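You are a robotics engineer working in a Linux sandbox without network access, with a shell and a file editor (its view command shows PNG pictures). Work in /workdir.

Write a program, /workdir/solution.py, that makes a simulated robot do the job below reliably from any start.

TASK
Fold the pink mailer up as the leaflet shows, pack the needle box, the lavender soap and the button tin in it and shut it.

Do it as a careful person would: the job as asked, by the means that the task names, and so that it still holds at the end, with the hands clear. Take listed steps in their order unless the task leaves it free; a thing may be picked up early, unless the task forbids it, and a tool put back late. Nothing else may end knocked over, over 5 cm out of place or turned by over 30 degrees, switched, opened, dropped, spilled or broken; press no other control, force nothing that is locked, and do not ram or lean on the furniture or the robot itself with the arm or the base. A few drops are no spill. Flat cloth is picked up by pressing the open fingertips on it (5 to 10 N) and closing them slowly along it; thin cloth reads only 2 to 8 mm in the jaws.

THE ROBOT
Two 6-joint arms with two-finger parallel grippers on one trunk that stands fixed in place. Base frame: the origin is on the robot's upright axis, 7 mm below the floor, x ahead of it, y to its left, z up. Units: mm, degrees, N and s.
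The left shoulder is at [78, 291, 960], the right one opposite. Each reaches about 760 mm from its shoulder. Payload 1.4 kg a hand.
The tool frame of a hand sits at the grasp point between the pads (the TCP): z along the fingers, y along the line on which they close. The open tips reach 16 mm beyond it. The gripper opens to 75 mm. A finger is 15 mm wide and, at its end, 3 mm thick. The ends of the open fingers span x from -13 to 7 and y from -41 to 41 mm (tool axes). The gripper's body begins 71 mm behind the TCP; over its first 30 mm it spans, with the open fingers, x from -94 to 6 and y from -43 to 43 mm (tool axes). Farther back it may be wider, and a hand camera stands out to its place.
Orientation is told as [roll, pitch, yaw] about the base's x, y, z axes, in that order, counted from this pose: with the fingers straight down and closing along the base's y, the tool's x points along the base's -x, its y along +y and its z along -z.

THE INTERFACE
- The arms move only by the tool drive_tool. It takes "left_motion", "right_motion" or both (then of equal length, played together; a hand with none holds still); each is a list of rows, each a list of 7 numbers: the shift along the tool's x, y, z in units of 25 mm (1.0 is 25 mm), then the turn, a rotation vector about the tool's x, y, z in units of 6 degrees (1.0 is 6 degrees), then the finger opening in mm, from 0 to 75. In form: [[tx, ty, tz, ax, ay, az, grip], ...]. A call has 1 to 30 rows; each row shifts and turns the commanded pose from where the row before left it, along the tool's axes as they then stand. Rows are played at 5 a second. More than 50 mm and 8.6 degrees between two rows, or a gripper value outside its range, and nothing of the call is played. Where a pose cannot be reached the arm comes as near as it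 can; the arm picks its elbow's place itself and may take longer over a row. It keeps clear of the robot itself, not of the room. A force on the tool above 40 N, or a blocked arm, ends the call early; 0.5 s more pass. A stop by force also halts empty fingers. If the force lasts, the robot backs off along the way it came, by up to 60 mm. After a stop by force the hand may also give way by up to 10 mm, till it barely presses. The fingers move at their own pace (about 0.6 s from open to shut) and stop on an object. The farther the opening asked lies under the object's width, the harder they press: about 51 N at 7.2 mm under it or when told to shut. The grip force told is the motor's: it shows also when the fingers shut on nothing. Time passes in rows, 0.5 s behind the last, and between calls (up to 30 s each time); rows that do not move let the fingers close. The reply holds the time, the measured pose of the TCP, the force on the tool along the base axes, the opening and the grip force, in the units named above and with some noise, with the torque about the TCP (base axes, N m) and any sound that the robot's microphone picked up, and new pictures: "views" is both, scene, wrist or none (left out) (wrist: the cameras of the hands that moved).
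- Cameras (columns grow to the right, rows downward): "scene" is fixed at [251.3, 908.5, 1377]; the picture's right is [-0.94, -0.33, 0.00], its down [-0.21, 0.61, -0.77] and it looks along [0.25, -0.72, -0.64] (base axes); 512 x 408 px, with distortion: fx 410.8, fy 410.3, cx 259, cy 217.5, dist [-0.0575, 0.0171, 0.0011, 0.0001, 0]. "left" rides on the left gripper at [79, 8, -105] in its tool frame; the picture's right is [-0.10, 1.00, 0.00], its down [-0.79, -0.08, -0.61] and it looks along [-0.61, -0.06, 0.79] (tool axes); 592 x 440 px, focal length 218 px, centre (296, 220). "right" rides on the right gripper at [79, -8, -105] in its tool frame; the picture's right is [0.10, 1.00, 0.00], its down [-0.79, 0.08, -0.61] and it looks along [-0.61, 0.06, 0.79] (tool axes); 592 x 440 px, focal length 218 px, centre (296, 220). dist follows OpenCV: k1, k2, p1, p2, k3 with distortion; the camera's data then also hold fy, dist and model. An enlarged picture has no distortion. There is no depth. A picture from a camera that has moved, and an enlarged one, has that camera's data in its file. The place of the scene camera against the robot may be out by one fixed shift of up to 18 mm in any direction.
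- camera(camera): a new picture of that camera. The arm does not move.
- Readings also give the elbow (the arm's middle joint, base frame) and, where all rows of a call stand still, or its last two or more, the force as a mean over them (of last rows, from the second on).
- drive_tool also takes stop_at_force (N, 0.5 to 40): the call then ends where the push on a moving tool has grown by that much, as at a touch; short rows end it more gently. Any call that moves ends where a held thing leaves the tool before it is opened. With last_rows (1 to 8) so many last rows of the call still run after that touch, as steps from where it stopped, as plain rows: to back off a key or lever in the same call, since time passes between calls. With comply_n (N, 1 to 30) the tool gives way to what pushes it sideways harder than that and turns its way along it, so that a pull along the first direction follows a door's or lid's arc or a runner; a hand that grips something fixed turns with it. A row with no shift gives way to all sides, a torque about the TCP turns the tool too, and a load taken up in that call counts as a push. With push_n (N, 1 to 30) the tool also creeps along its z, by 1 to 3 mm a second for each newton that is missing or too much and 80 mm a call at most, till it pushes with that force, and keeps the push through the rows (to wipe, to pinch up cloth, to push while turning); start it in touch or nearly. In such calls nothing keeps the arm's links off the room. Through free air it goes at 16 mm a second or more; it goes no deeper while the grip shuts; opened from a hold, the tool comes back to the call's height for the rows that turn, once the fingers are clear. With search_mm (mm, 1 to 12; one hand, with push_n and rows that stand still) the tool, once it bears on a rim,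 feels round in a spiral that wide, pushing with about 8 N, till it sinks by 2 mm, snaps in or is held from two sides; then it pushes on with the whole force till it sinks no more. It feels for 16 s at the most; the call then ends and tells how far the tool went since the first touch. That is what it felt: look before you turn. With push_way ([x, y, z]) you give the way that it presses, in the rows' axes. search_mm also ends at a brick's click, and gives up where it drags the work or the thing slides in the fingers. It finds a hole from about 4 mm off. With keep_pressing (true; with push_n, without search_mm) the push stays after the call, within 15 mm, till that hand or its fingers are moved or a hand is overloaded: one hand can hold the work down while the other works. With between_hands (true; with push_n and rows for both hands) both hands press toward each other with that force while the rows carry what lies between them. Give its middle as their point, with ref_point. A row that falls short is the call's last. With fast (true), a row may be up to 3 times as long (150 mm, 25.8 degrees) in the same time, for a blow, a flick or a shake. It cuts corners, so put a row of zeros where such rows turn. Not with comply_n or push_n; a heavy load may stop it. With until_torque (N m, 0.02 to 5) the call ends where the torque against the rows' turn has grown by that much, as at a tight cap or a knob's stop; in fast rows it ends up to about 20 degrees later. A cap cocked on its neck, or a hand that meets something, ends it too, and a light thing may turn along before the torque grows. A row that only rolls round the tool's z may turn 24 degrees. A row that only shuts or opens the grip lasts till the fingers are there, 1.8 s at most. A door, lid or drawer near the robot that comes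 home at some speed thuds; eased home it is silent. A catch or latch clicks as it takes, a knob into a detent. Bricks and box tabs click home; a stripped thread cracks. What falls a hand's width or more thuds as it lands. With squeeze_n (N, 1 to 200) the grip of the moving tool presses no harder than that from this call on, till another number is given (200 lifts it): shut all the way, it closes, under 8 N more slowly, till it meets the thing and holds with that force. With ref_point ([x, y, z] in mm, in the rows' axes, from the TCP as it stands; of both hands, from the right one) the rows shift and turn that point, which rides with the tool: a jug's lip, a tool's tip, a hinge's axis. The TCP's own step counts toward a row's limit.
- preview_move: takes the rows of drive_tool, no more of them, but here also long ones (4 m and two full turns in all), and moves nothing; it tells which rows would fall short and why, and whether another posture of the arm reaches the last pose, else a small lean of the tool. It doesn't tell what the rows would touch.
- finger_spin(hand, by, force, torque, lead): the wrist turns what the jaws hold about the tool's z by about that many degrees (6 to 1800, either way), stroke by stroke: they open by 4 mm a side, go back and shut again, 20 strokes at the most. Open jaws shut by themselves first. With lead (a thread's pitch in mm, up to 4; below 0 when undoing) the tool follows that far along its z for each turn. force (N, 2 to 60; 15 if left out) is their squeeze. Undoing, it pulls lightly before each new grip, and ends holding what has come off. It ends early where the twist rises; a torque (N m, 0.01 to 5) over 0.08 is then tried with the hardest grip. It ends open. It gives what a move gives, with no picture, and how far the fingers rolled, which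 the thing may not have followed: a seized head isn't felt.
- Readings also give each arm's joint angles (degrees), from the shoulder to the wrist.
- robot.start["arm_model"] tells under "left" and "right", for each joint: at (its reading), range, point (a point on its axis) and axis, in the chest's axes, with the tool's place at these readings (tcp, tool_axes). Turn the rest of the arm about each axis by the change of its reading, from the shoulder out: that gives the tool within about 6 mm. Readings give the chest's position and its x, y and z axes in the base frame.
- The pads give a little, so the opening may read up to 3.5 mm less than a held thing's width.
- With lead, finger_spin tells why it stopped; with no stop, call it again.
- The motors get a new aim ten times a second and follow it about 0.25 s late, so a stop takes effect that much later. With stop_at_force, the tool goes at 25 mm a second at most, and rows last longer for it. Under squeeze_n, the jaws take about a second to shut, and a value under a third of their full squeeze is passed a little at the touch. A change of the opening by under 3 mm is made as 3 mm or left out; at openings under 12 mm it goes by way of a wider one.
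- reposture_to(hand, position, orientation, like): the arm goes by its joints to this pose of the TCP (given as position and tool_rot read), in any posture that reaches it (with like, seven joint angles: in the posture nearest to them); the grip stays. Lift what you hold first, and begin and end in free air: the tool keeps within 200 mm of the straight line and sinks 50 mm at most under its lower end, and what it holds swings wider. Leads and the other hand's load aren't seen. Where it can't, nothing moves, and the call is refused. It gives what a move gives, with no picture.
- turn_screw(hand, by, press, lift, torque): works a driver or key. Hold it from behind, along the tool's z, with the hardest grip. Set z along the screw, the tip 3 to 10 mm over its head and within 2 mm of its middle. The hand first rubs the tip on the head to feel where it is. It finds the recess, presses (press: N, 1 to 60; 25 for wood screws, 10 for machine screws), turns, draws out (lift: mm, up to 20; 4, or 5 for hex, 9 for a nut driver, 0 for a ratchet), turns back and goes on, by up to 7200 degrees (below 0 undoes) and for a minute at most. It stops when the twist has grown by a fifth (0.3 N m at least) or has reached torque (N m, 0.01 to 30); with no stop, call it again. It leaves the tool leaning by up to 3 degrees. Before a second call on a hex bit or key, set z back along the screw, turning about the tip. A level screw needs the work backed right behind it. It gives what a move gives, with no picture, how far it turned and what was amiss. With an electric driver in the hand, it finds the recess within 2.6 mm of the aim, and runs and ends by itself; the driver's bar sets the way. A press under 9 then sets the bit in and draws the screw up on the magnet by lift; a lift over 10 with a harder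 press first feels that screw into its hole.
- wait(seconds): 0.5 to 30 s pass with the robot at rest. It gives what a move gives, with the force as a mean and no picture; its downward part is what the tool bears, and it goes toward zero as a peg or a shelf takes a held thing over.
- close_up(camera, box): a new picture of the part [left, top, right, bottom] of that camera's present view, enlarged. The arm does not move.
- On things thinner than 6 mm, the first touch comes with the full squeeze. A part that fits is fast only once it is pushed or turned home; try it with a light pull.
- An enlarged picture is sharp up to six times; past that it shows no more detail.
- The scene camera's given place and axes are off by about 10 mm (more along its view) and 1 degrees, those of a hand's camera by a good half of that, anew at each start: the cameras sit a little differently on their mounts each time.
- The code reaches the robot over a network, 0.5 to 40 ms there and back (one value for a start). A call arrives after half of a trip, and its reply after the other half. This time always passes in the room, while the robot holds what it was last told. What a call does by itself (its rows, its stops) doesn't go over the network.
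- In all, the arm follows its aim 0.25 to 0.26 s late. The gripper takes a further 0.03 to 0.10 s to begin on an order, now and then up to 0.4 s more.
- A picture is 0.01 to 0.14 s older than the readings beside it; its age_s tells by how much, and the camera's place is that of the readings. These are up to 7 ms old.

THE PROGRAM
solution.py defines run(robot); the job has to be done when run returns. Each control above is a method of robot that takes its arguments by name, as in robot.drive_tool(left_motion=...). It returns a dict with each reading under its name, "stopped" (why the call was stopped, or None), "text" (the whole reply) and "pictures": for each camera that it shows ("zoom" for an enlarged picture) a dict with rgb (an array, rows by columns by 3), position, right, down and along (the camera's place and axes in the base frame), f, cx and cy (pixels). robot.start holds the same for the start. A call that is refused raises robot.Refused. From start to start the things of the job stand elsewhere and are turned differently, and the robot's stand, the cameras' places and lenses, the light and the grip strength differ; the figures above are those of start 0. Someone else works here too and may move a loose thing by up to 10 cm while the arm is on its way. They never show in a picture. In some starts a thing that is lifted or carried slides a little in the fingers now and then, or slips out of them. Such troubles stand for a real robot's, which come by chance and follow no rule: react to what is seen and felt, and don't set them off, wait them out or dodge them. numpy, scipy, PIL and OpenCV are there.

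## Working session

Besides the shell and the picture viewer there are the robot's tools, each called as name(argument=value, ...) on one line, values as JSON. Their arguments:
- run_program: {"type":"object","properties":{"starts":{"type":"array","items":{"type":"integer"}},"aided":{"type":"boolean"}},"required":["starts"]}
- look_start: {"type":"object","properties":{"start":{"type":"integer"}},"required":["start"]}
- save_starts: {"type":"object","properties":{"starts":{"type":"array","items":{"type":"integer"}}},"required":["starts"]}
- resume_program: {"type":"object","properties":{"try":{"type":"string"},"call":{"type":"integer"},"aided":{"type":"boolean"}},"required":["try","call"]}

Start 0 reads:
t: 0.0
left_position: [293.7, 160.9, 1003.9]
left_tool_rot: [0.5, -0.3, -0.5]
left_contact_force: [0.0, 0.3, 0.3]
left_ft_torque: [0.05, -0.04, -0.02]
left_width: 75.0
left_finger_force: 0.0
left_joint angles: [27.0, 8.7, 0.0, 89.8, 81.6, 90.6, 26.5]
left_elbow: [112.9, 272.9, 1221.0]
right_position: [280.7, -434.8, 983.7]
right_tool_rot: [-0.2, 0.4, -0.4]
right_contact_force: [0.4, -0.1, 0.6]
right_ft_torque: [-0.02, 0.02, 0.0]
right_width: 75.0
right_finger_force: 0.1
right_joint angles: [-26.8, 5.7, 0.0, 97.8, 76.7, 90.3, -26.4]
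right_elbow: [100.9, -321.1, 1223.3]
chest position: [-0.0, 0.2, 960.0]
chest axes: [[1.0, 0.0001, 0.0], [-0.0001, 1.0, 0.0], [0.0, 0.0, 1.0]]
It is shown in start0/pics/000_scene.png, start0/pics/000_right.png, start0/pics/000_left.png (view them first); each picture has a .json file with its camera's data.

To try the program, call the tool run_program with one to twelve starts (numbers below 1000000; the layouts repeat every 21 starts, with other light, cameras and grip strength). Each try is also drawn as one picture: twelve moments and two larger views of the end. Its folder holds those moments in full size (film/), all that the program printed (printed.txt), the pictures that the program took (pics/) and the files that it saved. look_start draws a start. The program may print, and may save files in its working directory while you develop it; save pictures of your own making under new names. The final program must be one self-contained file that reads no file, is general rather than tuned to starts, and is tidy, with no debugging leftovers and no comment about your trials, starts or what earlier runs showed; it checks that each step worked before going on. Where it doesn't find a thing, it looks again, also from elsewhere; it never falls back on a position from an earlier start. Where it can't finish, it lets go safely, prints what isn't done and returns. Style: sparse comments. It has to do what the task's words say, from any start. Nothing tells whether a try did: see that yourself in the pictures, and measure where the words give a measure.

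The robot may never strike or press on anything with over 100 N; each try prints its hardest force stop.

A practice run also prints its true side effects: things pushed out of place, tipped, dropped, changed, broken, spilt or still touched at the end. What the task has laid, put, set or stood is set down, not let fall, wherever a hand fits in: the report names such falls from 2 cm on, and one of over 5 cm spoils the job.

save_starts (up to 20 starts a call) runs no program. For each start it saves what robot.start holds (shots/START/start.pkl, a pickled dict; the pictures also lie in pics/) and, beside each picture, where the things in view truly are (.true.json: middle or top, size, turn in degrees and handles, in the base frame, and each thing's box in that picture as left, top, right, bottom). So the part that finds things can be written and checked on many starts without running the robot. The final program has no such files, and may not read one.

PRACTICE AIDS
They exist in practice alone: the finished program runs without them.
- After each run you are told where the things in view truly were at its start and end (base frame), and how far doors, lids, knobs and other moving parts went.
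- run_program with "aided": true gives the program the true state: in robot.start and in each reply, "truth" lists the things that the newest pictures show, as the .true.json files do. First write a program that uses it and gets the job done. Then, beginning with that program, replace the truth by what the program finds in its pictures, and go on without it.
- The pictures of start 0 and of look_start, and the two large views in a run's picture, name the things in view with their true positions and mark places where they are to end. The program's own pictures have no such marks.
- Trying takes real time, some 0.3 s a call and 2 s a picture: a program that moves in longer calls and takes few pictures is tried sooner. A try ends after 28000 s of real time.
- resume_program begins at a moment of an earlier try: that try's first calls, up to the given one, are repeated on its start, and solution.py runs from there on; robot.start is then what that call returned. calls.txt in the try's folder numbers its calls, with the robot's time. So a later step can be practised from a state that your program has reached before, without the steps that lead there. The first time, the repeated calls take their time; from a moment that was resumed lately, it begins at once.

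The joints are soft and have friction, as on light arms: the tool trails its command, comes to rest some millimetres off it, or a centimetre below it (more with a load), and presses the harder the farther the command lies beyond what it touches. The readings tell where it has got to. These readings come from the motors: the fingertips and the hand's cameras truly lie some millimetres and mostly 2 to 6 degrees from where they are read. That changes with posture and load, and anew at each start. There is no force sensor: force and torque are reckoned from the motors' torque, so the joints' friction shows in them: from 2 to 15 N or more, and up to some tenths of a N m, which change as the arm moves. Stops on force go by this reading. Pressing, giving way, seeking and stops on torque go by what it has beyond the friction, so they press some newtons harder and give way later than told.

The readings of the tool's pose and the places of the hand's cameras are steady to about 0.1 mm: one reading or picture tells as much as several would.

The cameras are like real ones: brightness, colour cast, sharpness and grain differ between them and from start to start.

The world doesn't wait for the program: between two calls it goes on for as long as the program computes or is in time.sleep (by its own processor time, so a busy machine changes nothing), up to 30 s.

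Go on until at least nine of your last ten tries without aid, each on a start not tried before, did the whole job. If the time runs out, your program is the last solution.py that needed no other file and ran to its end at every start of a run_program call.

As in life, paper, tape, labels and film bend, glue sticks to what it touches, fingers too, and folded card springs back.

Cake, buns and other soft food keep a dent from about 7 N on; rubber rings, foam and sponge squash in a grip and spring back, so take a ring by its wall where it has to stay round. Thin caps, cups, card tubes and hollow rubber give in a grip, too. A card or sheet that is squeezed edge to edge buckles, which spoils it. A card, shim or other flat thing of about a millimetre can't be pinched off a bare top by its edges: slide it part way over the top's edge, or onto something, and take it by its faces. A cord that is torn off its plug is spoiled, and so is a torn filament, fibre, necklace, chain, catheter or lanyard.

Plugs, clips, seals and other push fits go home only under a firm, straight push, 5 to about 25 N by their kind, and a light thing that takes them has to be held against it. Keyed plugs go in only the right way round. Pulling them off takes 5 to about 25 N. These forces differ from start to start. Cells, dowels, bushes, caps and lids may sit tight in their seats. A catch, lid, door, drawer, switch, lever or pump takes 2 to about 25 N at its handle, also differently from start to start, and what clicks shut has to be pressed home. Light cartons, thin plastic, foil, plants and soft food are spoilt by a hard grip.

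```bash
cd /workdir; ls -laR . | head -50; cat start0/pics/*.json; nproc; free -g
```

```text
.:
total 16
drwxr-xr-x  4 agent agent 4096 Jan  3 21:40 .
drwxr-xr-x 22 root  root  4096 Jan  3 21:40 ..
drwxr-xr-x  2 agent agent 4096 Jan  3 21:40 pics
drwxr-xr-x  3 agent agent 4096 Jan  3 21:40 start0

./pics:
total 8
drwxr-xr-x 2 agent agent 4096 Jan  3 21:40 .
drwxr-xr-x 4 agent agent 4096 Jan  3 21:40 ..

./start0:
total 12
drwxr-xr-x 3 agent agent 4096 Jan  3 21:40 .
drwxr-xr-x 4 agent agent 4096 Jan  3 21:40 ..
drwxr-xr-x 2 agent agent 4096 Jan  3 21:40 pics

./start0/pics:
total 1052
drwxr-xr-x 2 agent agent   4096 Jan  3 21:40 .
drwxr-xr-x 3 agent agent   4096 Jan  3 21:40 ..
-rw-r--r-- 1 agent agent    197 Jan  1  1970 000_left.json
-rw-r--r-- 1 agent agent 402043 Jan  1  1970 000_left.png
-rw-r--r-- 1 agent agent    196 Jan  1  1970 000_right.json
-rw-r--r-- 1 agent agent 331047 Jan  1  1970 000_right.png
-rw-r--r-- 1 agent agent    274 Jan  1  1970 000_scene.json
-rw-r--r-- 1 agent agent 318463 Jan  1  1970 000_scene.png
{"position": [213.8, 168.7, 1108.0], "right": [0.1062, 0.9943, 0.0111], "down": [0.7834, -0.0906, 0.6148], "along": [0.6123, -0.0566, -0.7886], "f": 217.9, "cx": 296.0, "cy": 220.0, "age_s": 0.043}{"position": [202.5, -441.6, 1089.7], "right": [-0.09, 0.9959, -0.0006], "down": [0.7916, 0.0718, 0.6067], "along": [0.6043, 0.0541, -0.7949], "f": 217.9, "cx": 296.0, "cy": 220.0, "age_s": 0.033}{"position": [251.3, 908.5, 1377.0], "right": [-0.9434, -0.3316, 0.0], "down": [-0.213, 0.6059, -0.7665], "along": [0.2542, -0.7232, -0.6422], "f": 410.8, "cx": 259.0, "cy": 217.5, "fy": 410.3, "dist": [-0.0575, 0.0171, 0.0011, 0.0001, 0], "model": "radial", "age_s": 0.037}2
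               total        used        free      shared  buff/cache   available
Mem:               3           0           3           0           0           3
Swap:              0           0           0
```

View /workdir/start0/pics/000_scene.png

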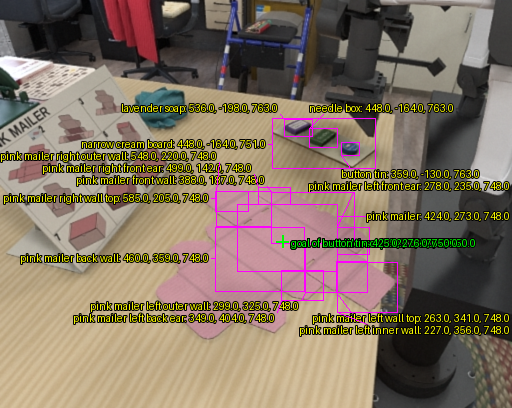

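View /workdir/start0/pics/000_left.png

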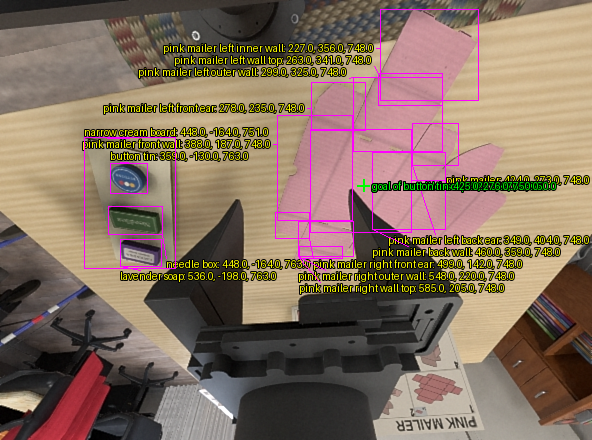

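View /workdir/start0/pics/000_right.png

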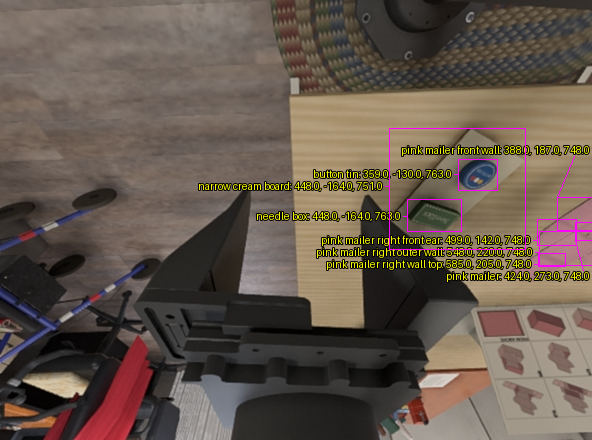

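save_starts(starts=[0,1,2,3,4,5,6,7,8,9,10,11,12,13,14,15,16,17,18,19])

```text
shots/0: start.pkl, pics/000_scene.true.json, pics/000_right.true.json, pics/000_left.true.json
shots/1: start.pkl, pics/000_scene.true.json, pics/000_right.true.json, pics/000_left.true.json
shots/2: start.pkl, pics/000_scene.true.json, pics/000_right.true.json, pics/000_left.true.json
shots/3: start.pkl, pics/000_scene.true.json, pics/000_right.true.json, pics/000_left.true.json
shots/4: start.pkl, pics/000_scene.true.json, pics/000_right.true.json, pics/000_left.true.json
shots/5: start.pkl, pics/000_scene.true.json, pics/000_right.true.json, pics/000_left.true.json
shots/6: start.pkl, pics/000_scene.true.json, pics/000_right.true.json, pics/000_left.true.json
shots/7: start.pkl, pics/000_scene.true.json, pics/000_right.true.json, pics/000_left.true.json
shots/8: start.pkl, pics/000_scene.true.json, pics/000_right.true.json, pics/000_left.true.json
shots/9: start.pkl, pics/000_scene.true.json, pics/000_right.true.json, pics/000_left.true.json
shots/10: start.pkl, pics/000_scene.true.json, pics/000_right.true.json, pics/000_left.true.json
shots/11: start.pkl, pics/000_scene.true.json, pics/000_right.true.json, pics/000_left.true.json
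shots/12: start.pkl, pics/000_scene.true.json, pics/000_right.true.json, pics/000_left.true.json
shots/13: start.pkl, pics/000_scene.true.json, pics/000_right.true.json, pics/000_left.true.json
shots/14: start.pkl, pics/000_scene.true.json, pics/000_right.true.json, pics/000_left.true.json
shots/15: start.pkl, pics/000_scene.true.json, pics/000_right.true.json, pics/000_left.true.json
shots/16: start.pkl, pics/000_scene.true.json, pics/000_right.true.json, pics/000_left.true.json
shots/17: start.pkl, pics/000_scene.true.json, pics/000_right.true.json, pics/000_left.true.json
shots/18: start.pkl, pics/000_scene.true.json, pics/000_right.true.json, pics/000_left.true.json
shots/19: start.pkl, pics/000_scene.true.json, pics/000_right.true.json, pics/000_left.true.json
```

```bash
cd /workdir; python3 -c "import sys, numpy, scipy, cv2, PIL; print(sys.version, numpy.__version__, scipy.__version__, cv2.__version__, PIL.__version__)"; pip list 2>/dev/null
```

```text
3.13.15 (main, Aug  5 2026, 12:25:43) [GCC 15.3.0] 2.3.5 1.16.1 4.12.0 12.3.0
```

```bash
cd /workdir; ls shots/0 shots/0/pics; cat shots/0/pics/000_scene.true.json; echo; python3 -c "
import pickle
d=pickle.load(open('shots/0/start.pkl','rb'))
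for k,v in d.items():
    if k=='pictures':
        for n,p in v.items(): print(n,{a:(b.shape if a=='rgb' else b) for a,b in p.items()})
    else: print(k,repr(v))
"
```

```text
shots/0:
pics
start.pkl

shots/0/pics:
000_left.json
000_left.png
000_left.true.json
000_right.json
000_right.png
000_right.true.json
000_scene.json
000_scene.png
000_scene.true.json
{"time_s": 0.0, "things": [{"name": "pink mailer", "centre": [424.0, 273.0, 748.0], "size": [196.0, 113.0, 3.0], "yaw": -23.0, "tilt": 0, "foot_top_z": [747.0, 750.0], "box": [237, 204, 337, 271]}, {"name": "needle box", "centre": [448.0, -164.0, 763.0], "size": [85.0, 45.0, 16.0], "yaw": -107.0, "tilt": 0, "foot_top_z": [755.0, 771.0], "box": [309, 128, 337, 147]}, {"name": "pink mailer inside", "top": [425.0, 276.0, 750.0], "size": [152.0, 86.0], "yaw": -23.0}, {"name": "lavender soap", "centre": [536.0, -198.0, 763.0], "size": [75.0, 50.0, 17.0], "yaw": -116.0, "tilt": 0, "foot_top_z": [755.0, 772.0], "box": [284, 119, 312, 136]}, {"name": "button tin", "centre": [359.0, -130.0, 763.0], "size": [51.0, 51.0, 17.0], "yaw": -111.0, "tilt": 0, "foot_top_z": [755.0, 772.0], "box": [341, 142, 359, 155]}, {"name": "pink mailer left front ear", "centre": [278.0, 235.0, 748.0], "handles": [[261.0, 246.0, 748.0]], "moves": "turns", "axis": [0.39, 0.92, 0.0], "pivot": [300.0, 223.0, 748.0], "now": -0.0, "shut_open": [90.0, 0.0], "box": [337, 227, 369, 254]}, {"name": "pink mailer front wall", "centre": [388.0, 187.0, 748.0], "moves": "turns", "axis": [-0.92, 0.39, 0.0], "pivot": [402.0, 221.0, 748.0], "now": 0.0, "shut_open": [90.0, 0.0], "box": [271, 192, 354, 243]}, {"name": "pink mailer left outer wall", "centre": [299.0, 325.0, 748.0], "moves": "turns", "axis": [0.39, 0.92, 0.0], "pivot": [333.0, 311.0, 748.0], "now": -0.0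, "shut_open": [90.0, 0.0], "box": [305, 243, 367, 292]}, {"name": "pink mailer left wall top", "centre": [263.0, 341.0, 748.0], "moves": "turns", "axis": [0.39, 0.92, 0.0], "pivot": [266.0, 339.0, 748.0], "now": 0.0, "shut_open": [90.0, 0.0], "box": [336, 261, 367, 292]}, {"name": "pink mailer left inner wall", "centre": [227.0, 356.0, 748.0], "handles": [[200.0, 367.0, 748.0]], "moves": "turns", "axis": [0.39, 0.92, 0.0], "pivot": [260.0, 342.0, 748.0], "now": 0.0, "shut_open": [90.0, 0.0], "box": [337, 262, 397, 312]}, {"name": "pink mailer right front ear", "centre": [499.0, 142.0, 748.0], "handles": [[518.0, 138.0, 748.0]], "moves": "turns", "axis": [-0.39, -0.92, 0.0], "pivot": [475.0, 150.0, 748.0], "now": -0.0, "shut_open": [90.0, 0.0], "box": [258, 187, 290, 204]}, {"name": "pink mailer left back ear", "centre": [349.0, 404.0, 748.0], "handles": [[329.0, 408.0, 748.0]], "moves": "turns", "axis": [0.39, 0.92, 0.0], "pivot": [373.0, 396.0, 748.0], "now": 0.0, "shut_open": [90.0, 0.0], "box": [281, 270, 323, 300]}, {"name": "pink mailer back wall", "centre": [460.0, 359.0, 748.0], "moves": "turns", "axis": [0.92, -0.39, 0.0], "pivot": [446.0, 325.0, 748.0], "now": -0.0, "shut_open": [90.0, 0.0], "box": [215, 227, 304, 291]}, {"name": "pink mailer right outer wall", "centre": [548.0, 220.0, 748.0], "moves": "turns", "axis": [-0.39, -0.92, 0.0], "pivot": [514.0, 235.0, 748.0], "now": -0.0, "shut_open": [90.0, 0.0], "box": [216, 191, 271, 226]}, {"name": "pink mailer right wall top", "centre": [585.0, 205.0, 748.0], "moves": "turns", "axis": [-0.39, -0.92, 0.0], "pivot": [582.0, 206.0, 748.0], "now": 0.0, "shut_open": [90.0, 0.0], "box": [215, 191, 248, 211]}, {"name": "narrow cream board", "centre": [448.0, -164.0, 751.0], "size": [130.0, 290.0, 8.0], "yaw": -111.0,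 "tilt": 0, "foot_top_z": [747.0, 755.0], "box": [272, 118, 375, 168]}]}
stopped None
text 't: 0.0\nleft_position: [293.7, 160.9, 1003.9]\nleft_tool_rot: [0.5, -0.3, -0.5]\nleft_contact_force: [0.0, 0.3, 0.3]\nleft_ft_torque: [0.05, -0.04, -0.02]\nleft_width: 75.0\nleft_finger_force: 0.0\nleft_joint angles: [27.0, 8.7, 0.0, 89.8, 81.6, 90.6, 26.5]\nleft_elbow: [112.9, 272.9, 1221.0]\nright_position: [280.7, -434.8, 983.7]\nright_tool_rot: [-0.2, 0.4, -0.4]\nright_contact_force: [0.4, -0.1, 0.6]\nright_ft_torque: [-0.02, 0.02, 0.0]\nright_width: 75.0\nright_finger_force: 0.1\nright_joint angles: [-26.8, 5.7, 0.0, 97.8, 76.7, 90.3, -26.4]\nright_elbow: [100.9, -321.1, 1223.3]\nchest position: [-0.0, 0.2, 960.0]\nchest axes: [[1.0, 0.0001, 0.0], [-0.0001, 1.0, 0.0], [0.0, 0.0, 1.0]]'
t 0.0
left_position [293.7, 160.9, 1003.9]
left_tool_rot [0.5, -0.3, -0.5]
left_contact_force [0.0, 0.3, 0.3]
left_ft_torque [0.05, -0.04, -0.02]
left_width 75.0
left_finger_force 0.0
left_joint angles [27.0, 8.7, 0.0, 89.8, 81.6, 90.6, 26.5]
left_elbow [112.9, 272.9, 1221.0]
right_position [280.7, -434.8, 983.7]
right_tool_rot [-0.2, 0.4, -0.4]
right_contact_force [0.4, -0.1, 0.6]
right_ft_torque [-0.02, 0.02, 0.0]
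right_width 75.0
right_finger_force 0.1
right_joint angles [-26.8, 5.7, 0.0, 97.8, 76.7, 90.3, -26.4]
right_elbow [100.9, -321.1, 1223.3]
chest position [-0.0, 0.2, 960.0]
chest axes [[1.0, 0.0001, 0.0], [-0.0001, 1.0, 0.0], [0.0, 0.0, 1.0]]
scene {'position': array([ 251.3,  908.5, 1377. ]), 'right': array([-0.9434, -0.3316,  0.    ]), 'down': array([-0.213 ,  0.6059, -0.7665]), 'along': array([ 0.2542, -0.7232, -0.6422]), 'f': 410.8, 'cx': 259.0, 'cy': 217.5, 'fy': 410.3, 'dist': array([-0.0575,  0.0171,  0.0011,  0.0001,  0.    ]), 'model': 'radial', 'age_s': 0.037, 'rgb': (408, 512, 3)}
right {'position': array([ 202.5, -441.6, 1089.7]), 'right': array([-9.000e-02,  9.959e-01, -6.000e-04]), 'down': array([0.7916, 0.0718, 0.6067]), 'along': array([ 0.6043,  0.0541, -0.7949]), 'f': 217.9, 'cx': 296.0, 'cy': 220.0, 'age_s': 0.033, 'rgb': (440, 592, 3)}
left {'position': array([ 213.8,  168.7, 1108. ]), 'right': array([0.1062, 0.9943, 0.0111]), 'down': array([ 0.7834, -0.0906,  0.6148]), 'along': array([ 0.6123, -0.0566, -0.7886]), 'f': 217.9, 'cx': 296.0, 'cy': 220.0, 'age_s': 0.043, 'rgb': (440, 592, 3)}
arm_model {'left': {'at': [27.0, 8.65, 0.0, 89.79, 81.56, 90.59, 26.48], 'range': [[-148.0, 173.0], [-88.0, 118.0], [0.0, 0.0], [2.0, 175.0], [-88.0, 88.0], [2.0, 178.0], [-118.0, 118.0]], 'point': [[60.0, 300.0, -40.9], [77.8, 290.9, 0.0], [77.8, 290.9, 0.0], [113.2, 272.9, 261.0], [337.0, 158.8, 284.4], [372.2, 140.9, 210.4], [337.2, 159.2, 175.1]], 'axis': [[0.0, 0.0, -1.0], [0.454, 0.891, 0.0], [0.0, 0.0, 0.0], [0.454, 0.891, 0.0], [0.454, 0.891, 0.0], [0.891, -0.454, 0.0], [-0.0047, -0.0093, 0.9999]], 'slides': [False, False, False, False, False, False, False], 'tcp': [293.8, 160.8, 43.9], 'tool_axes': [[-1.0, 0.0091, -0.0046], [0.0091, 0.9999, 0.0093], [0.0047, 0.0093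, -0.9999]]}, 'right': {'at': [-26.85, 5.69, 0.0, 97.84, 76.75, 90.31, -26.41], 'range': [[-148.0, 173.0], [-88.0, 118.0], [0.0, 0.0], [2.0, 175.0], [-88.0, 88.0], [2.0, 178.0], [-118.0, 118.0]], 'point': [[60.0, -300.0, -40.9], [77.9, -309.0, 0.0], [77.9, -309.0, 0.0], [101.2, -320.8, 262.7], [326.3, -434.8, 263.7], [361.2, -452.5, 189.5], [325.7, -434.7, 154.4]], 'axis': [[0.0, 0.0, 1.0], [0.4517, 0.8922, 0.0], [0.0, 0.0, 0.0], [0.4517, 0.8922, 0.0], [0.4517, 0.8922, 0.0], [-0.8922, 0.4516, 0.0049], [-0.0068, -0.0026, -1.0]], 'slides': [False, False, False, False, False, False, False], 'tcp': [280.8, -434.7, 23.7], 'tool_axes': [[-0.9999, 0.0077, 0.0068], [0.0076, 1.0, -0.0026], [-0.0068, -0.0026, -1.0]]}}
```

```bash
cd /workdir; mkdir -p v; python3 -c "
from PIL import Image
for g in range(2):
    W=Image.new('RGB',(512*4,408*3))
    for i in range(12):
        s=g*12+i
        if s<20: W.paste(Image.open(f'shots/{s}/pics/000_scene.png'),(512*(i%4),408*(i//4)))
    W.save(f'v/all{g}.png')
"
```

```text
(no output)
```

View /workdir/v/all0.png

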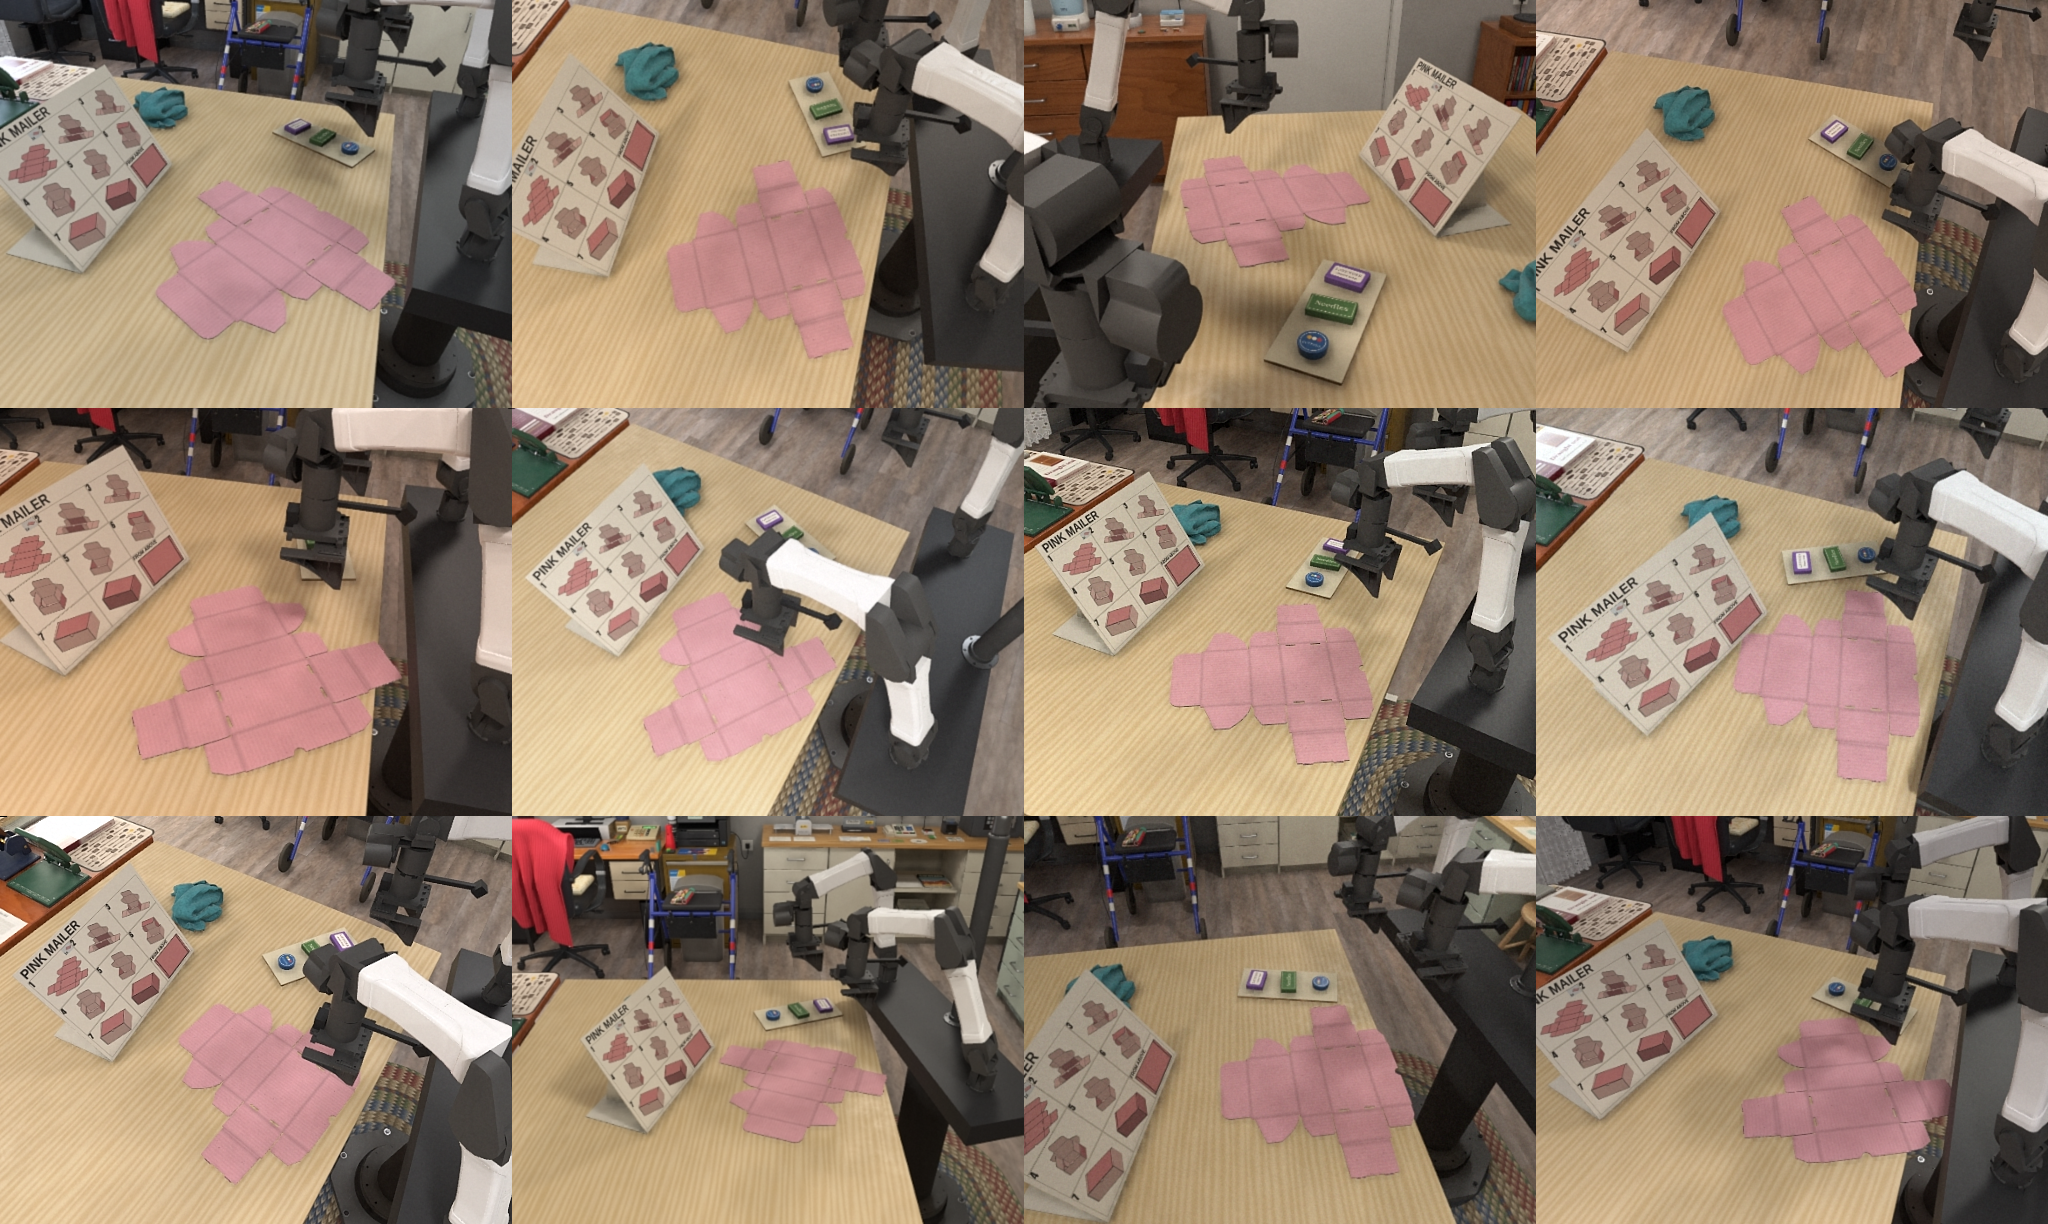

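View /workdir/v/all1.png

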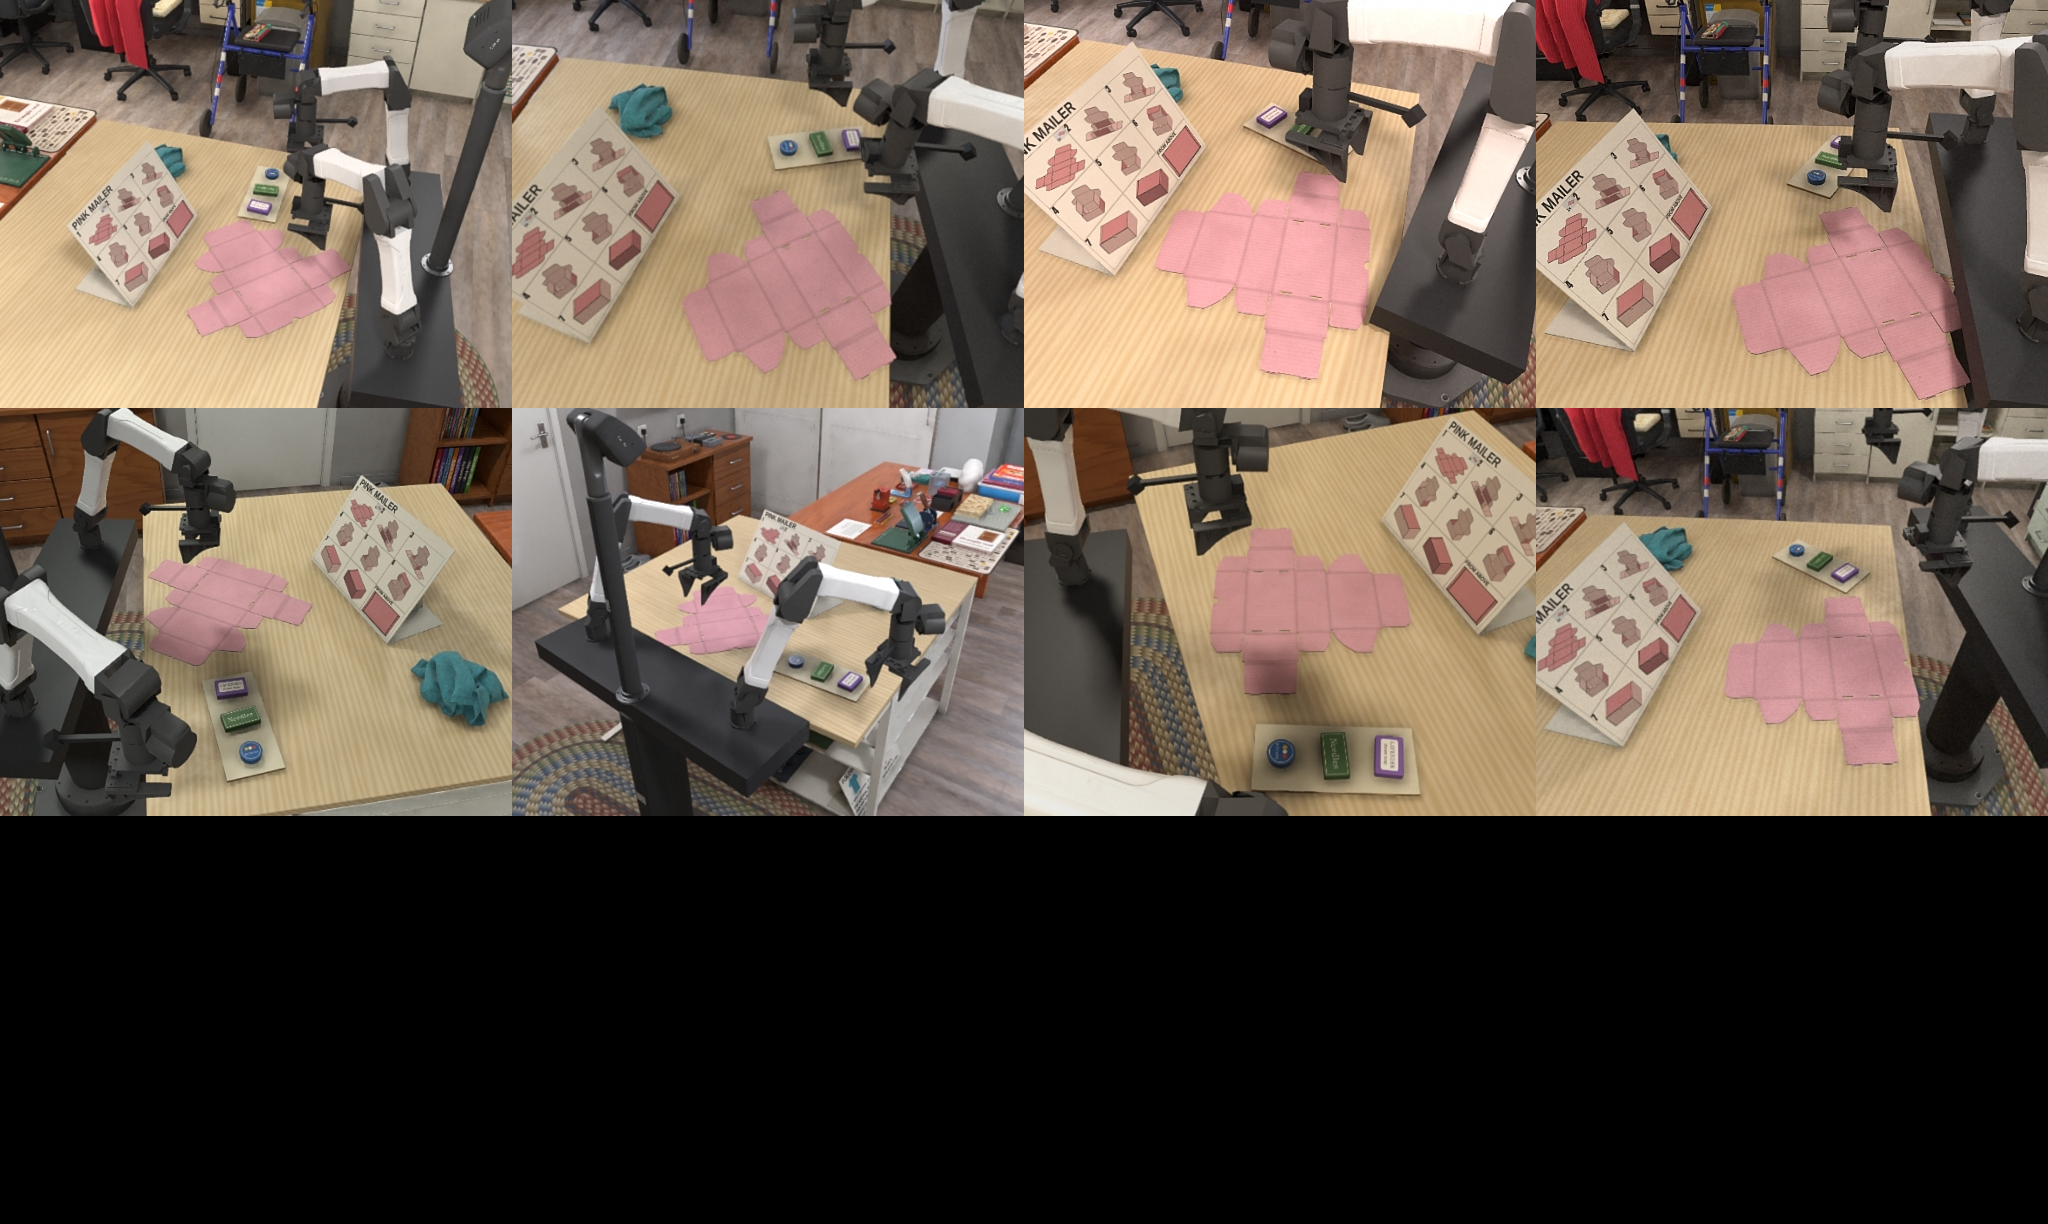

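```bash
cd /workdir; cat > solution.py <<'E'
import numpy as np, json
def run(robot):
    print(json.dumps(robot.start.get('truth'),indent=0,default=str)[:100])
    for box in ([285,60,435,240],[300,65,380,135],[340,85,420,160],[285,110,365,190],[330,130,410,240],[370,110,440,190],[115,140,295,265]):
        r=robot.close_up(camera='scene',box=box)
        print(r['text'], r['pictures']['zoom']['rgb'].shape)
    print([m for m in dir(robot) if not m.startswith('_')])
E
python3 - <<'E'
import json
for s in range(20):
    T={}
    for c in ('scene','left','right'):
        for t in json.load(open(f'/workdir/shots/{s}/pics/000_{c}.true.json'))['things']: T[t['name']]=t
    print(s,[(T[n]['centre'],T[n]['size'],T[n]['yaw']) if n in T else None for n in ('pink mailer',)], [(T[n]['centre'][:2],T[n]['yaw']) if n in T else None for n in ('needle box','lavender soap','button tin')], T['pink mailer front wall']['axis'])
    if s in(0,2,16,17): print(sorted(T))
E
```

```text
0 [([424.0, 273.0, 748.0], [196.0, 113.0, 3.0], -23.0)] [([448.0, -164.0], -107.0), ([536.0, -198.0], -116.0), ([359.0, -130.0], -111.0)] [-0.92, 0.39, 0.0]
['button tin', 'lavender soap', 'narrow cream board', 'needle box', 'pink mailer', 'pink mailer back wall', 'pink mailer front wall', 'pink mailer inside', 'pink mailer left back ear', 'pink mailer left front ear', 'pink mailer left inner wall', 'pink mailer left outer wall', 'pink mailer left wall top', 'pink mailer right front ear', 'pink mailer right outer wall', 'pink mailer right wall top']
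1 [([431.0, 182.0, 750.0], [196.0, 113.0, 3.0], -70.0)] [([375.0, -245.0], 26.0), ([340.0, -157.0], 17.0), ([411.0, -333.0], 22.0)] [-0.34, 0.94, 0.0]
2 [([360.0, 378.0, 735.0], [196.0, 113.0, 3.0], -66.0)] [([606.0, 18.0], -10.0), ([628.0, 111.0], -19.0), ([583.0, -74.0], -14.0)] [-0.41, 0.91, 0.0]
['button tin', 'lavender soap', 'needle box', 'pink mailer', 'pink mailer back wall', 'pink mailer front wall', 'pink mailer inside', 'pink mailer left back ear', 'pink mailer left front ear', 'pink mailer left outer wall', 'pink mailer left wall top', 'pink mailer lid', 'pink mailer right back ear', 'pink mailer right front ear', 'pink mailer right outer wall', 'pink mailer right wall top']
3 [([438.0, 219.0, 732.0], [196.0, 113.0, 3.0], -35.0)] [([556.0, -175.0], -98.0), ([649.0, -195.0], -107.0), ([464.0, -155.0], -102.0)] [-0.82, 0.57, 0.0]
4 [([402.0, 229.0, 751.0], [196.0, 113.0, 3.0], -148.0)] [([359.0, -264.0], 16.0), ([338.0, -171.0], 7.0), ([379.0, -357.0], 12.0)] [0.85, 0.52, 0.0]
5 [([447.0, 288.0, 740.0], [196.0, 113.0, 3.0], -128.0)] [([536.0, -220.0], -111.0), ([622.0, -261.0], -120.0), ([450.0, -180.0], -115.0)] [0.62, 0.79, 0.0]
6 [([423.0, 362.0, 743.0], [196.0, 113.0, 3.0], -53.0)] [([594.0, -40.0], -168.0), ([608.0, -134.0], -177.0), ([580.0, 54.0], -172.0)] [-0.6, 0.8, 0.0]
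7 [([356.0, 199.0, 740.0], [196.0, 113.0, 3.0], -69.0)] [([564.0, -96.0], -50.0), ([641.0, -39.0], -59.0), ([488.0, -152.0], -54.0)] [-0.36, 0.93, 0.0]
8 [([448.0, 91.0, 747.0], [196.0, 113.0, 3.0], -105.0)] [([539.0, -342.0], 143.0), ([477.0, -414.0], 134.0), ([601.0, -270.0], 139.0)] [0.26, 0.97, 0.0]
9 [([438.0, -27.0, 732.0], [196.0, 113.0, 3.0], -31.0)] [([362.0, -337.0], 101.0), ([268.0, -349.0], 92.0), ([457.0, -325.0], 97.0)] [-0.85, 0.52, 0.0]
10 [([462.0, 71.0, 737.0], [196.0, 113.0, 3.0], -97.0)] [([512.0, -295.0], -106.0), ([601.0, -326.0], -115.0), ([422.0, -263.0], -110.0)] [0.13, 0.99, 0.0]
11 [([363.0, 178.0, 736.0], [196.0, 113.0, 3.0], -151.0)] [([429.0, -196.0], 81.0), ([336.0, -175.0], 72.0), ([521.0, -217.0], 77.0)] [0.87, 0.48, 0.0]
12 [([401.0, 77.0, 746.0], [196.0, 113.0, 3.0], -139.0)] [([497.0, -351.0], 1.0), ([502.0, -256.0], -8.0), ([492.0, -446.0], -3.0)] [0.76, 0.65, 0.0]
13 [([427.0, 121.0, 751.0], [196.0, 113.0, 3.0], -63.0)] [([382.0, -280.0], 104.0), ([289.0, -296.0], 95.0), ([476.0, -264.0], 100.0)] [-0.45, 0.89, 0.0]
14 [([331.0, 326.0, 745.0], [196.0, 113.0, 3.0], -72.0)] [([515.0, -26.0], -94.0), ([609.0, -39.0], -103.0), ([421.0, -12.0], -98.0)] [-0.31, 0.95, 0.0]
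15 [([299.0, 142.0, 750.0], [196.0, 113.0, 3.0], -65.0)] [([433.0, -287.0], 162.0), ([398.0, -375.0], 153.0), ([468.0, -199.0], 158.0)] [-0.42, 0.91, 0.0]
16 [([457.0, 249.0, 733.0], [196.0, 113.0, 3.0], 156.0)] [([520.0, -233.0], 21.0), ([492.0, -142.0], 12.0), ([547.0, -325.0], 17.0)] [0.91, -0.41, 0.0]
['button tin', 'lavender soap', 'needle box', 'pink mailer', 'pink mailer back wall', 'pink mailer front wall', 'pink mailer inside', 'pink mailer left back ear', 'pink mailer left lid wing', 'pink mailer lid', 'pink mailer right back ear', 'pink mailer right inner wall', 'pink mailer right lid wing', 'pink mailer right outer wall', 'pink mailer right wall top', 'pink mailer tuck flap']
17 [([473.0, 138.0, 741.0], [196.0, 113.0, 3.0], -36.0)] [([463.0, -274.0], -169.0), ([475.0, -368.0], -178.0), ([451.0, -179.0], -173.0)] [-0.81, 0.59, 0.0]
['button tin', 'lavender soap', 'needle box', 'pink mailer', 'pink mailer back wall', 'pink mailer front wall', 'pink mailer inside', 'pink mailer left back ear', 'pink mailer left front ear', 'pink mailer left inner wall', 'pink mailer left lid wing', 'pink mailer left outer wall', 'pink mailer left wall top', 'pink mailer right back ear', 'pink mailer right front ear', 'pink mailer right outer wall']
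18 [([460.0, 276.0, 736.0], [196.0, 113.0, 3.0], -99.0)] [([513.0, -128.0], -97.0), ([606.0, -147.0], -106.0), ([420.0, -110.0], -101.0)] [0.16, 0.99, 0.0]
19 [([446.0, 123.0, 751.0], [196.0, 113.0, 3.0], -93.0)] [([478.0, -289.0], 49.0), ([411.0, -222.0], 40.0), ([545.0, -357.0], 45.0)] [0.05, 1.0, 0.0]
```

run_program(starts=[16], aided=true)

```text
start 16: the program ran to its end; ended at 0 s after 7 calls; force stops 0; side effects: none; picture: runs/002_start16/film.png
truly, at the start (base frame, mm): pink mailer middle [457.0, 249.0, 733.0], turned 156.0 degrees; needle box middle [520.0, -233.0, 747.0], turned 21.0 degrees; pink mailer inside top [455.0, 245.0, 734.0], turned 156.0 degrees; lavender soap middle [492.0, -142.0, 748.0], turned 12.0 degrees; button tin middle [547.0, -325.0, 748.0], turned 17.0 degrees; pink mailer back wall middle [419.0, 164.0, 733.0], turned to -0.0 degrees (shut 90.0, open 0.0); pink mailer right back ear middle [310.0, 215.0, 733.0], turned to 0.0 degrees (shut 90.0, open 0.0); pink mailer lid middle [381.0, 81.0, 733.0], turned to -0.0 degrees (shut 90.0, open 0.0); pink mailer right lid wing middle [277.0, 128.0, 733.0], turned to 0.0 degrees (shut 90.0, open 0.0); pink mailer right outer wall middle [334.0, 304.0, 733.0], turned to -0.0 degrees (shut 90.0, open 0.0); pink mailer tuck flap middle [346.0, 1.0, 733.0], turned to -0.0 degrees (shut 90.0, open 0.0); pink mailer left back ear middle [529.0, 116.0, 733.0], turned to 0.0 degrees (shut 90.0, open 0.0); pink mailer left lid wing middle [486.0, 34.0, 733.0], turned to 0.0 degrees (shut 90.0, open 0.0); pink mailer right wall top middle [297.0, 320.0, 733.0], turned to 0.0 degrees (shut 90.0, open 0.0); pink mailer right inner wall middle [262.0, 337.0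, 733.0], turned to 0.0 degrees (shut 90.0, open 0.0); pink mailer front wall middle [495.0, 334.0, 733.0], turned to 0.0 degrees (shut 90.0, open 0.0)
truly, at the end (base frame, mm): pink mailer middle [457.0, 249.0, 733.0], turned 156.0 degrees; needle box middle [520.0, -233.0, 747.0], turned 21.0 degrees; pink mailer inside top [455.0, 245.0, 734.0], turned 156.0 degrees; lavender soap middle [492.0, -142.0, 748.0], turned 12.0 degrees; button tin middle [547.0, -325.0, 748.0], turned 17.0 degrees; pink mailer back wall middle [419.0, 164.0, 733.0], turned to -0.0 degrees (shut 90.0, open 0.0); pink mailer right back ear middle [310.0, 215.0, 733.0], turned to 0.0 degrees (shut 90.0, open 0.0); pink mailer lid middle [381.0, 81.0, 733.0], turned to -0.0 degrees (shut 90.0, open 0.0); pink mailer right lid wing middle [277.0, 128.0, 733.0], turned to 0.0 degrees (shut 90.0, open 0.0); pink mailer right outer wall middle [334.0, 304.0, 733.0], turned to -0.0 degrees (shut 90.0, open 0.0); pink mailer tuck flap middle [346.0, 1.0, 733.0], turned to -0.0 degrees (shut 90.0, open 0.0); pink mailer left back ear middle [529.0, 116.0, 733.0], turned to 0.0 degrees (shut 90.0, open 0.0); pink mailer left lid wing middle [486.0, 34.0, 733.0], turned to 0.0 degrees (shut 90.0, open 0.0); pink mailer right wall top middle [297.0, 320.0, 733.0], turned to 0.0 degrees (shut 90.0, open 0.0); pink mailer right inner wall middle [262.0, 337.0, 733.0], turned to 0.0 degrees (shut 90.0, open 0.0); pink mailer front wall middle [495.0, 334.0, 733.0], turned to 0.0 degrees (shut 90.0, open 0.0)
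truly, parts that move: pink mailer back wall turns from 90 (shut) to 0 (open) degrees: -0 at the start, -0 to -0 on the way, -0 at the end; pink mailer right back ear turns from 90 (shut) to 0 (open) degrees: 0 at the start, 0 to 0 on the way, 0 at the end; pink mailer lid turns from 90 (shut) to 0 (open) degrees: -0 at the start, -0 to -0 on the way, -0 at the end; pink mailer right lid wing turns from 90 (shut) to 0 (open) degrees: 0 at the start, 0 to 0 on the way, 0 at the end; pink mailer right outer wall turns from 90 (shut) to 0 (open) degrees: -0 at the start, -0 to -0 on the way, -0 at the end; pink mailer tuck flap turns from 90 (shut) to 0 (open) degrees: -0 at the start, -0 to -0 on the way, -0 at the end; pink mailer left back ear turns from 90 (shut) to 0 (open) degrees: 0 at the start, 0 to 0 on the way, 0 at the end; pink mailer left lid wing turns from 90 (shut) to 0 (open) degrees: 0 at the start, 0 to 0 on the way, 0 at the end
[
{
"name": "pink mailer",
"centre": [
457.0,
249.0,
733.0
],
"size": [
196.0,
113.0,
3.0
],
"yaw": 
2.25 times; it has an f, cx and cy of its own (410, 512, 3)
5.76 times; it has an f, cx and cy of its own (410, 512, 3)
5.37 times; it has an f, cx and cy of its own (410, 512, 3)
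5.08 times; it has an f, cx and cy of its own (410, 512, 3)
3.70 times; it has an f, cx and cy of its own (410, 512, 3)
5.05 times; it has an f, cx and cy of its own (410, 512, 3)
2.83 times; it has an f, cx and cy of its own (410, 512, 3)
['Refused', 'start']
```

```bash
cd /workdir; ls -R runs | head -50; cat > mont.py <<'E'
import sys
from PIL import Image
def mont(files,out,cols=3,scale=1.0):
    ims=[Image.open(f).convert('RGB') for f in files]
    w=max(i.width for i in ims);h=max(i.height for i in ims)
    rows=(len(ims)+cols-1)//cols
    W=Image.new('RGB',(w*cols,h*rows))
    for k,i in enumerate(ims): W.paste(i,(w*(k%cols),h*(k//cols)))
    if scale!=1: W=W.resize((int(W.width*scale),int(W.height*scale)),Image.LANCZOS)
    W.save(out)
if __name__=='__main__':
    mont(sys.argv[4:],sys.argv[1],int(sys.argv[2]),float(sys.argv[3]))
E
python3 mont.py v/a.png 3 1 runs/002_start16/pics/*zoom*.png
```

```text
runs:
002_start16

runs/002_start16:
calls.txt
film
film.png
pics
printed.txt
solution.py

runs/002_start16/film:
00_0s.png
01_0s.png
02_0s.png
03_0s.png
04_0s.png
05_0s.png
06_0s.png
07_0s.png
08_0s.png
09_0s.png
10_0s.png
11_0s.png

runs/002_start16/pics:
000_left.json
000_left.png
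000_right.json
000_right.png
000_scene.json
000_scene.png
001_zoom.json
001_zoom.png
002_zoom.json
002_zoom.png
003_zoom.json
003_zoom.png
004_zoom.json
004_zoom.png
005_zoom.json
005_zoom.png
006_zoom.json
006_zoom.png
007_zoom.json
007_zoom.png
```

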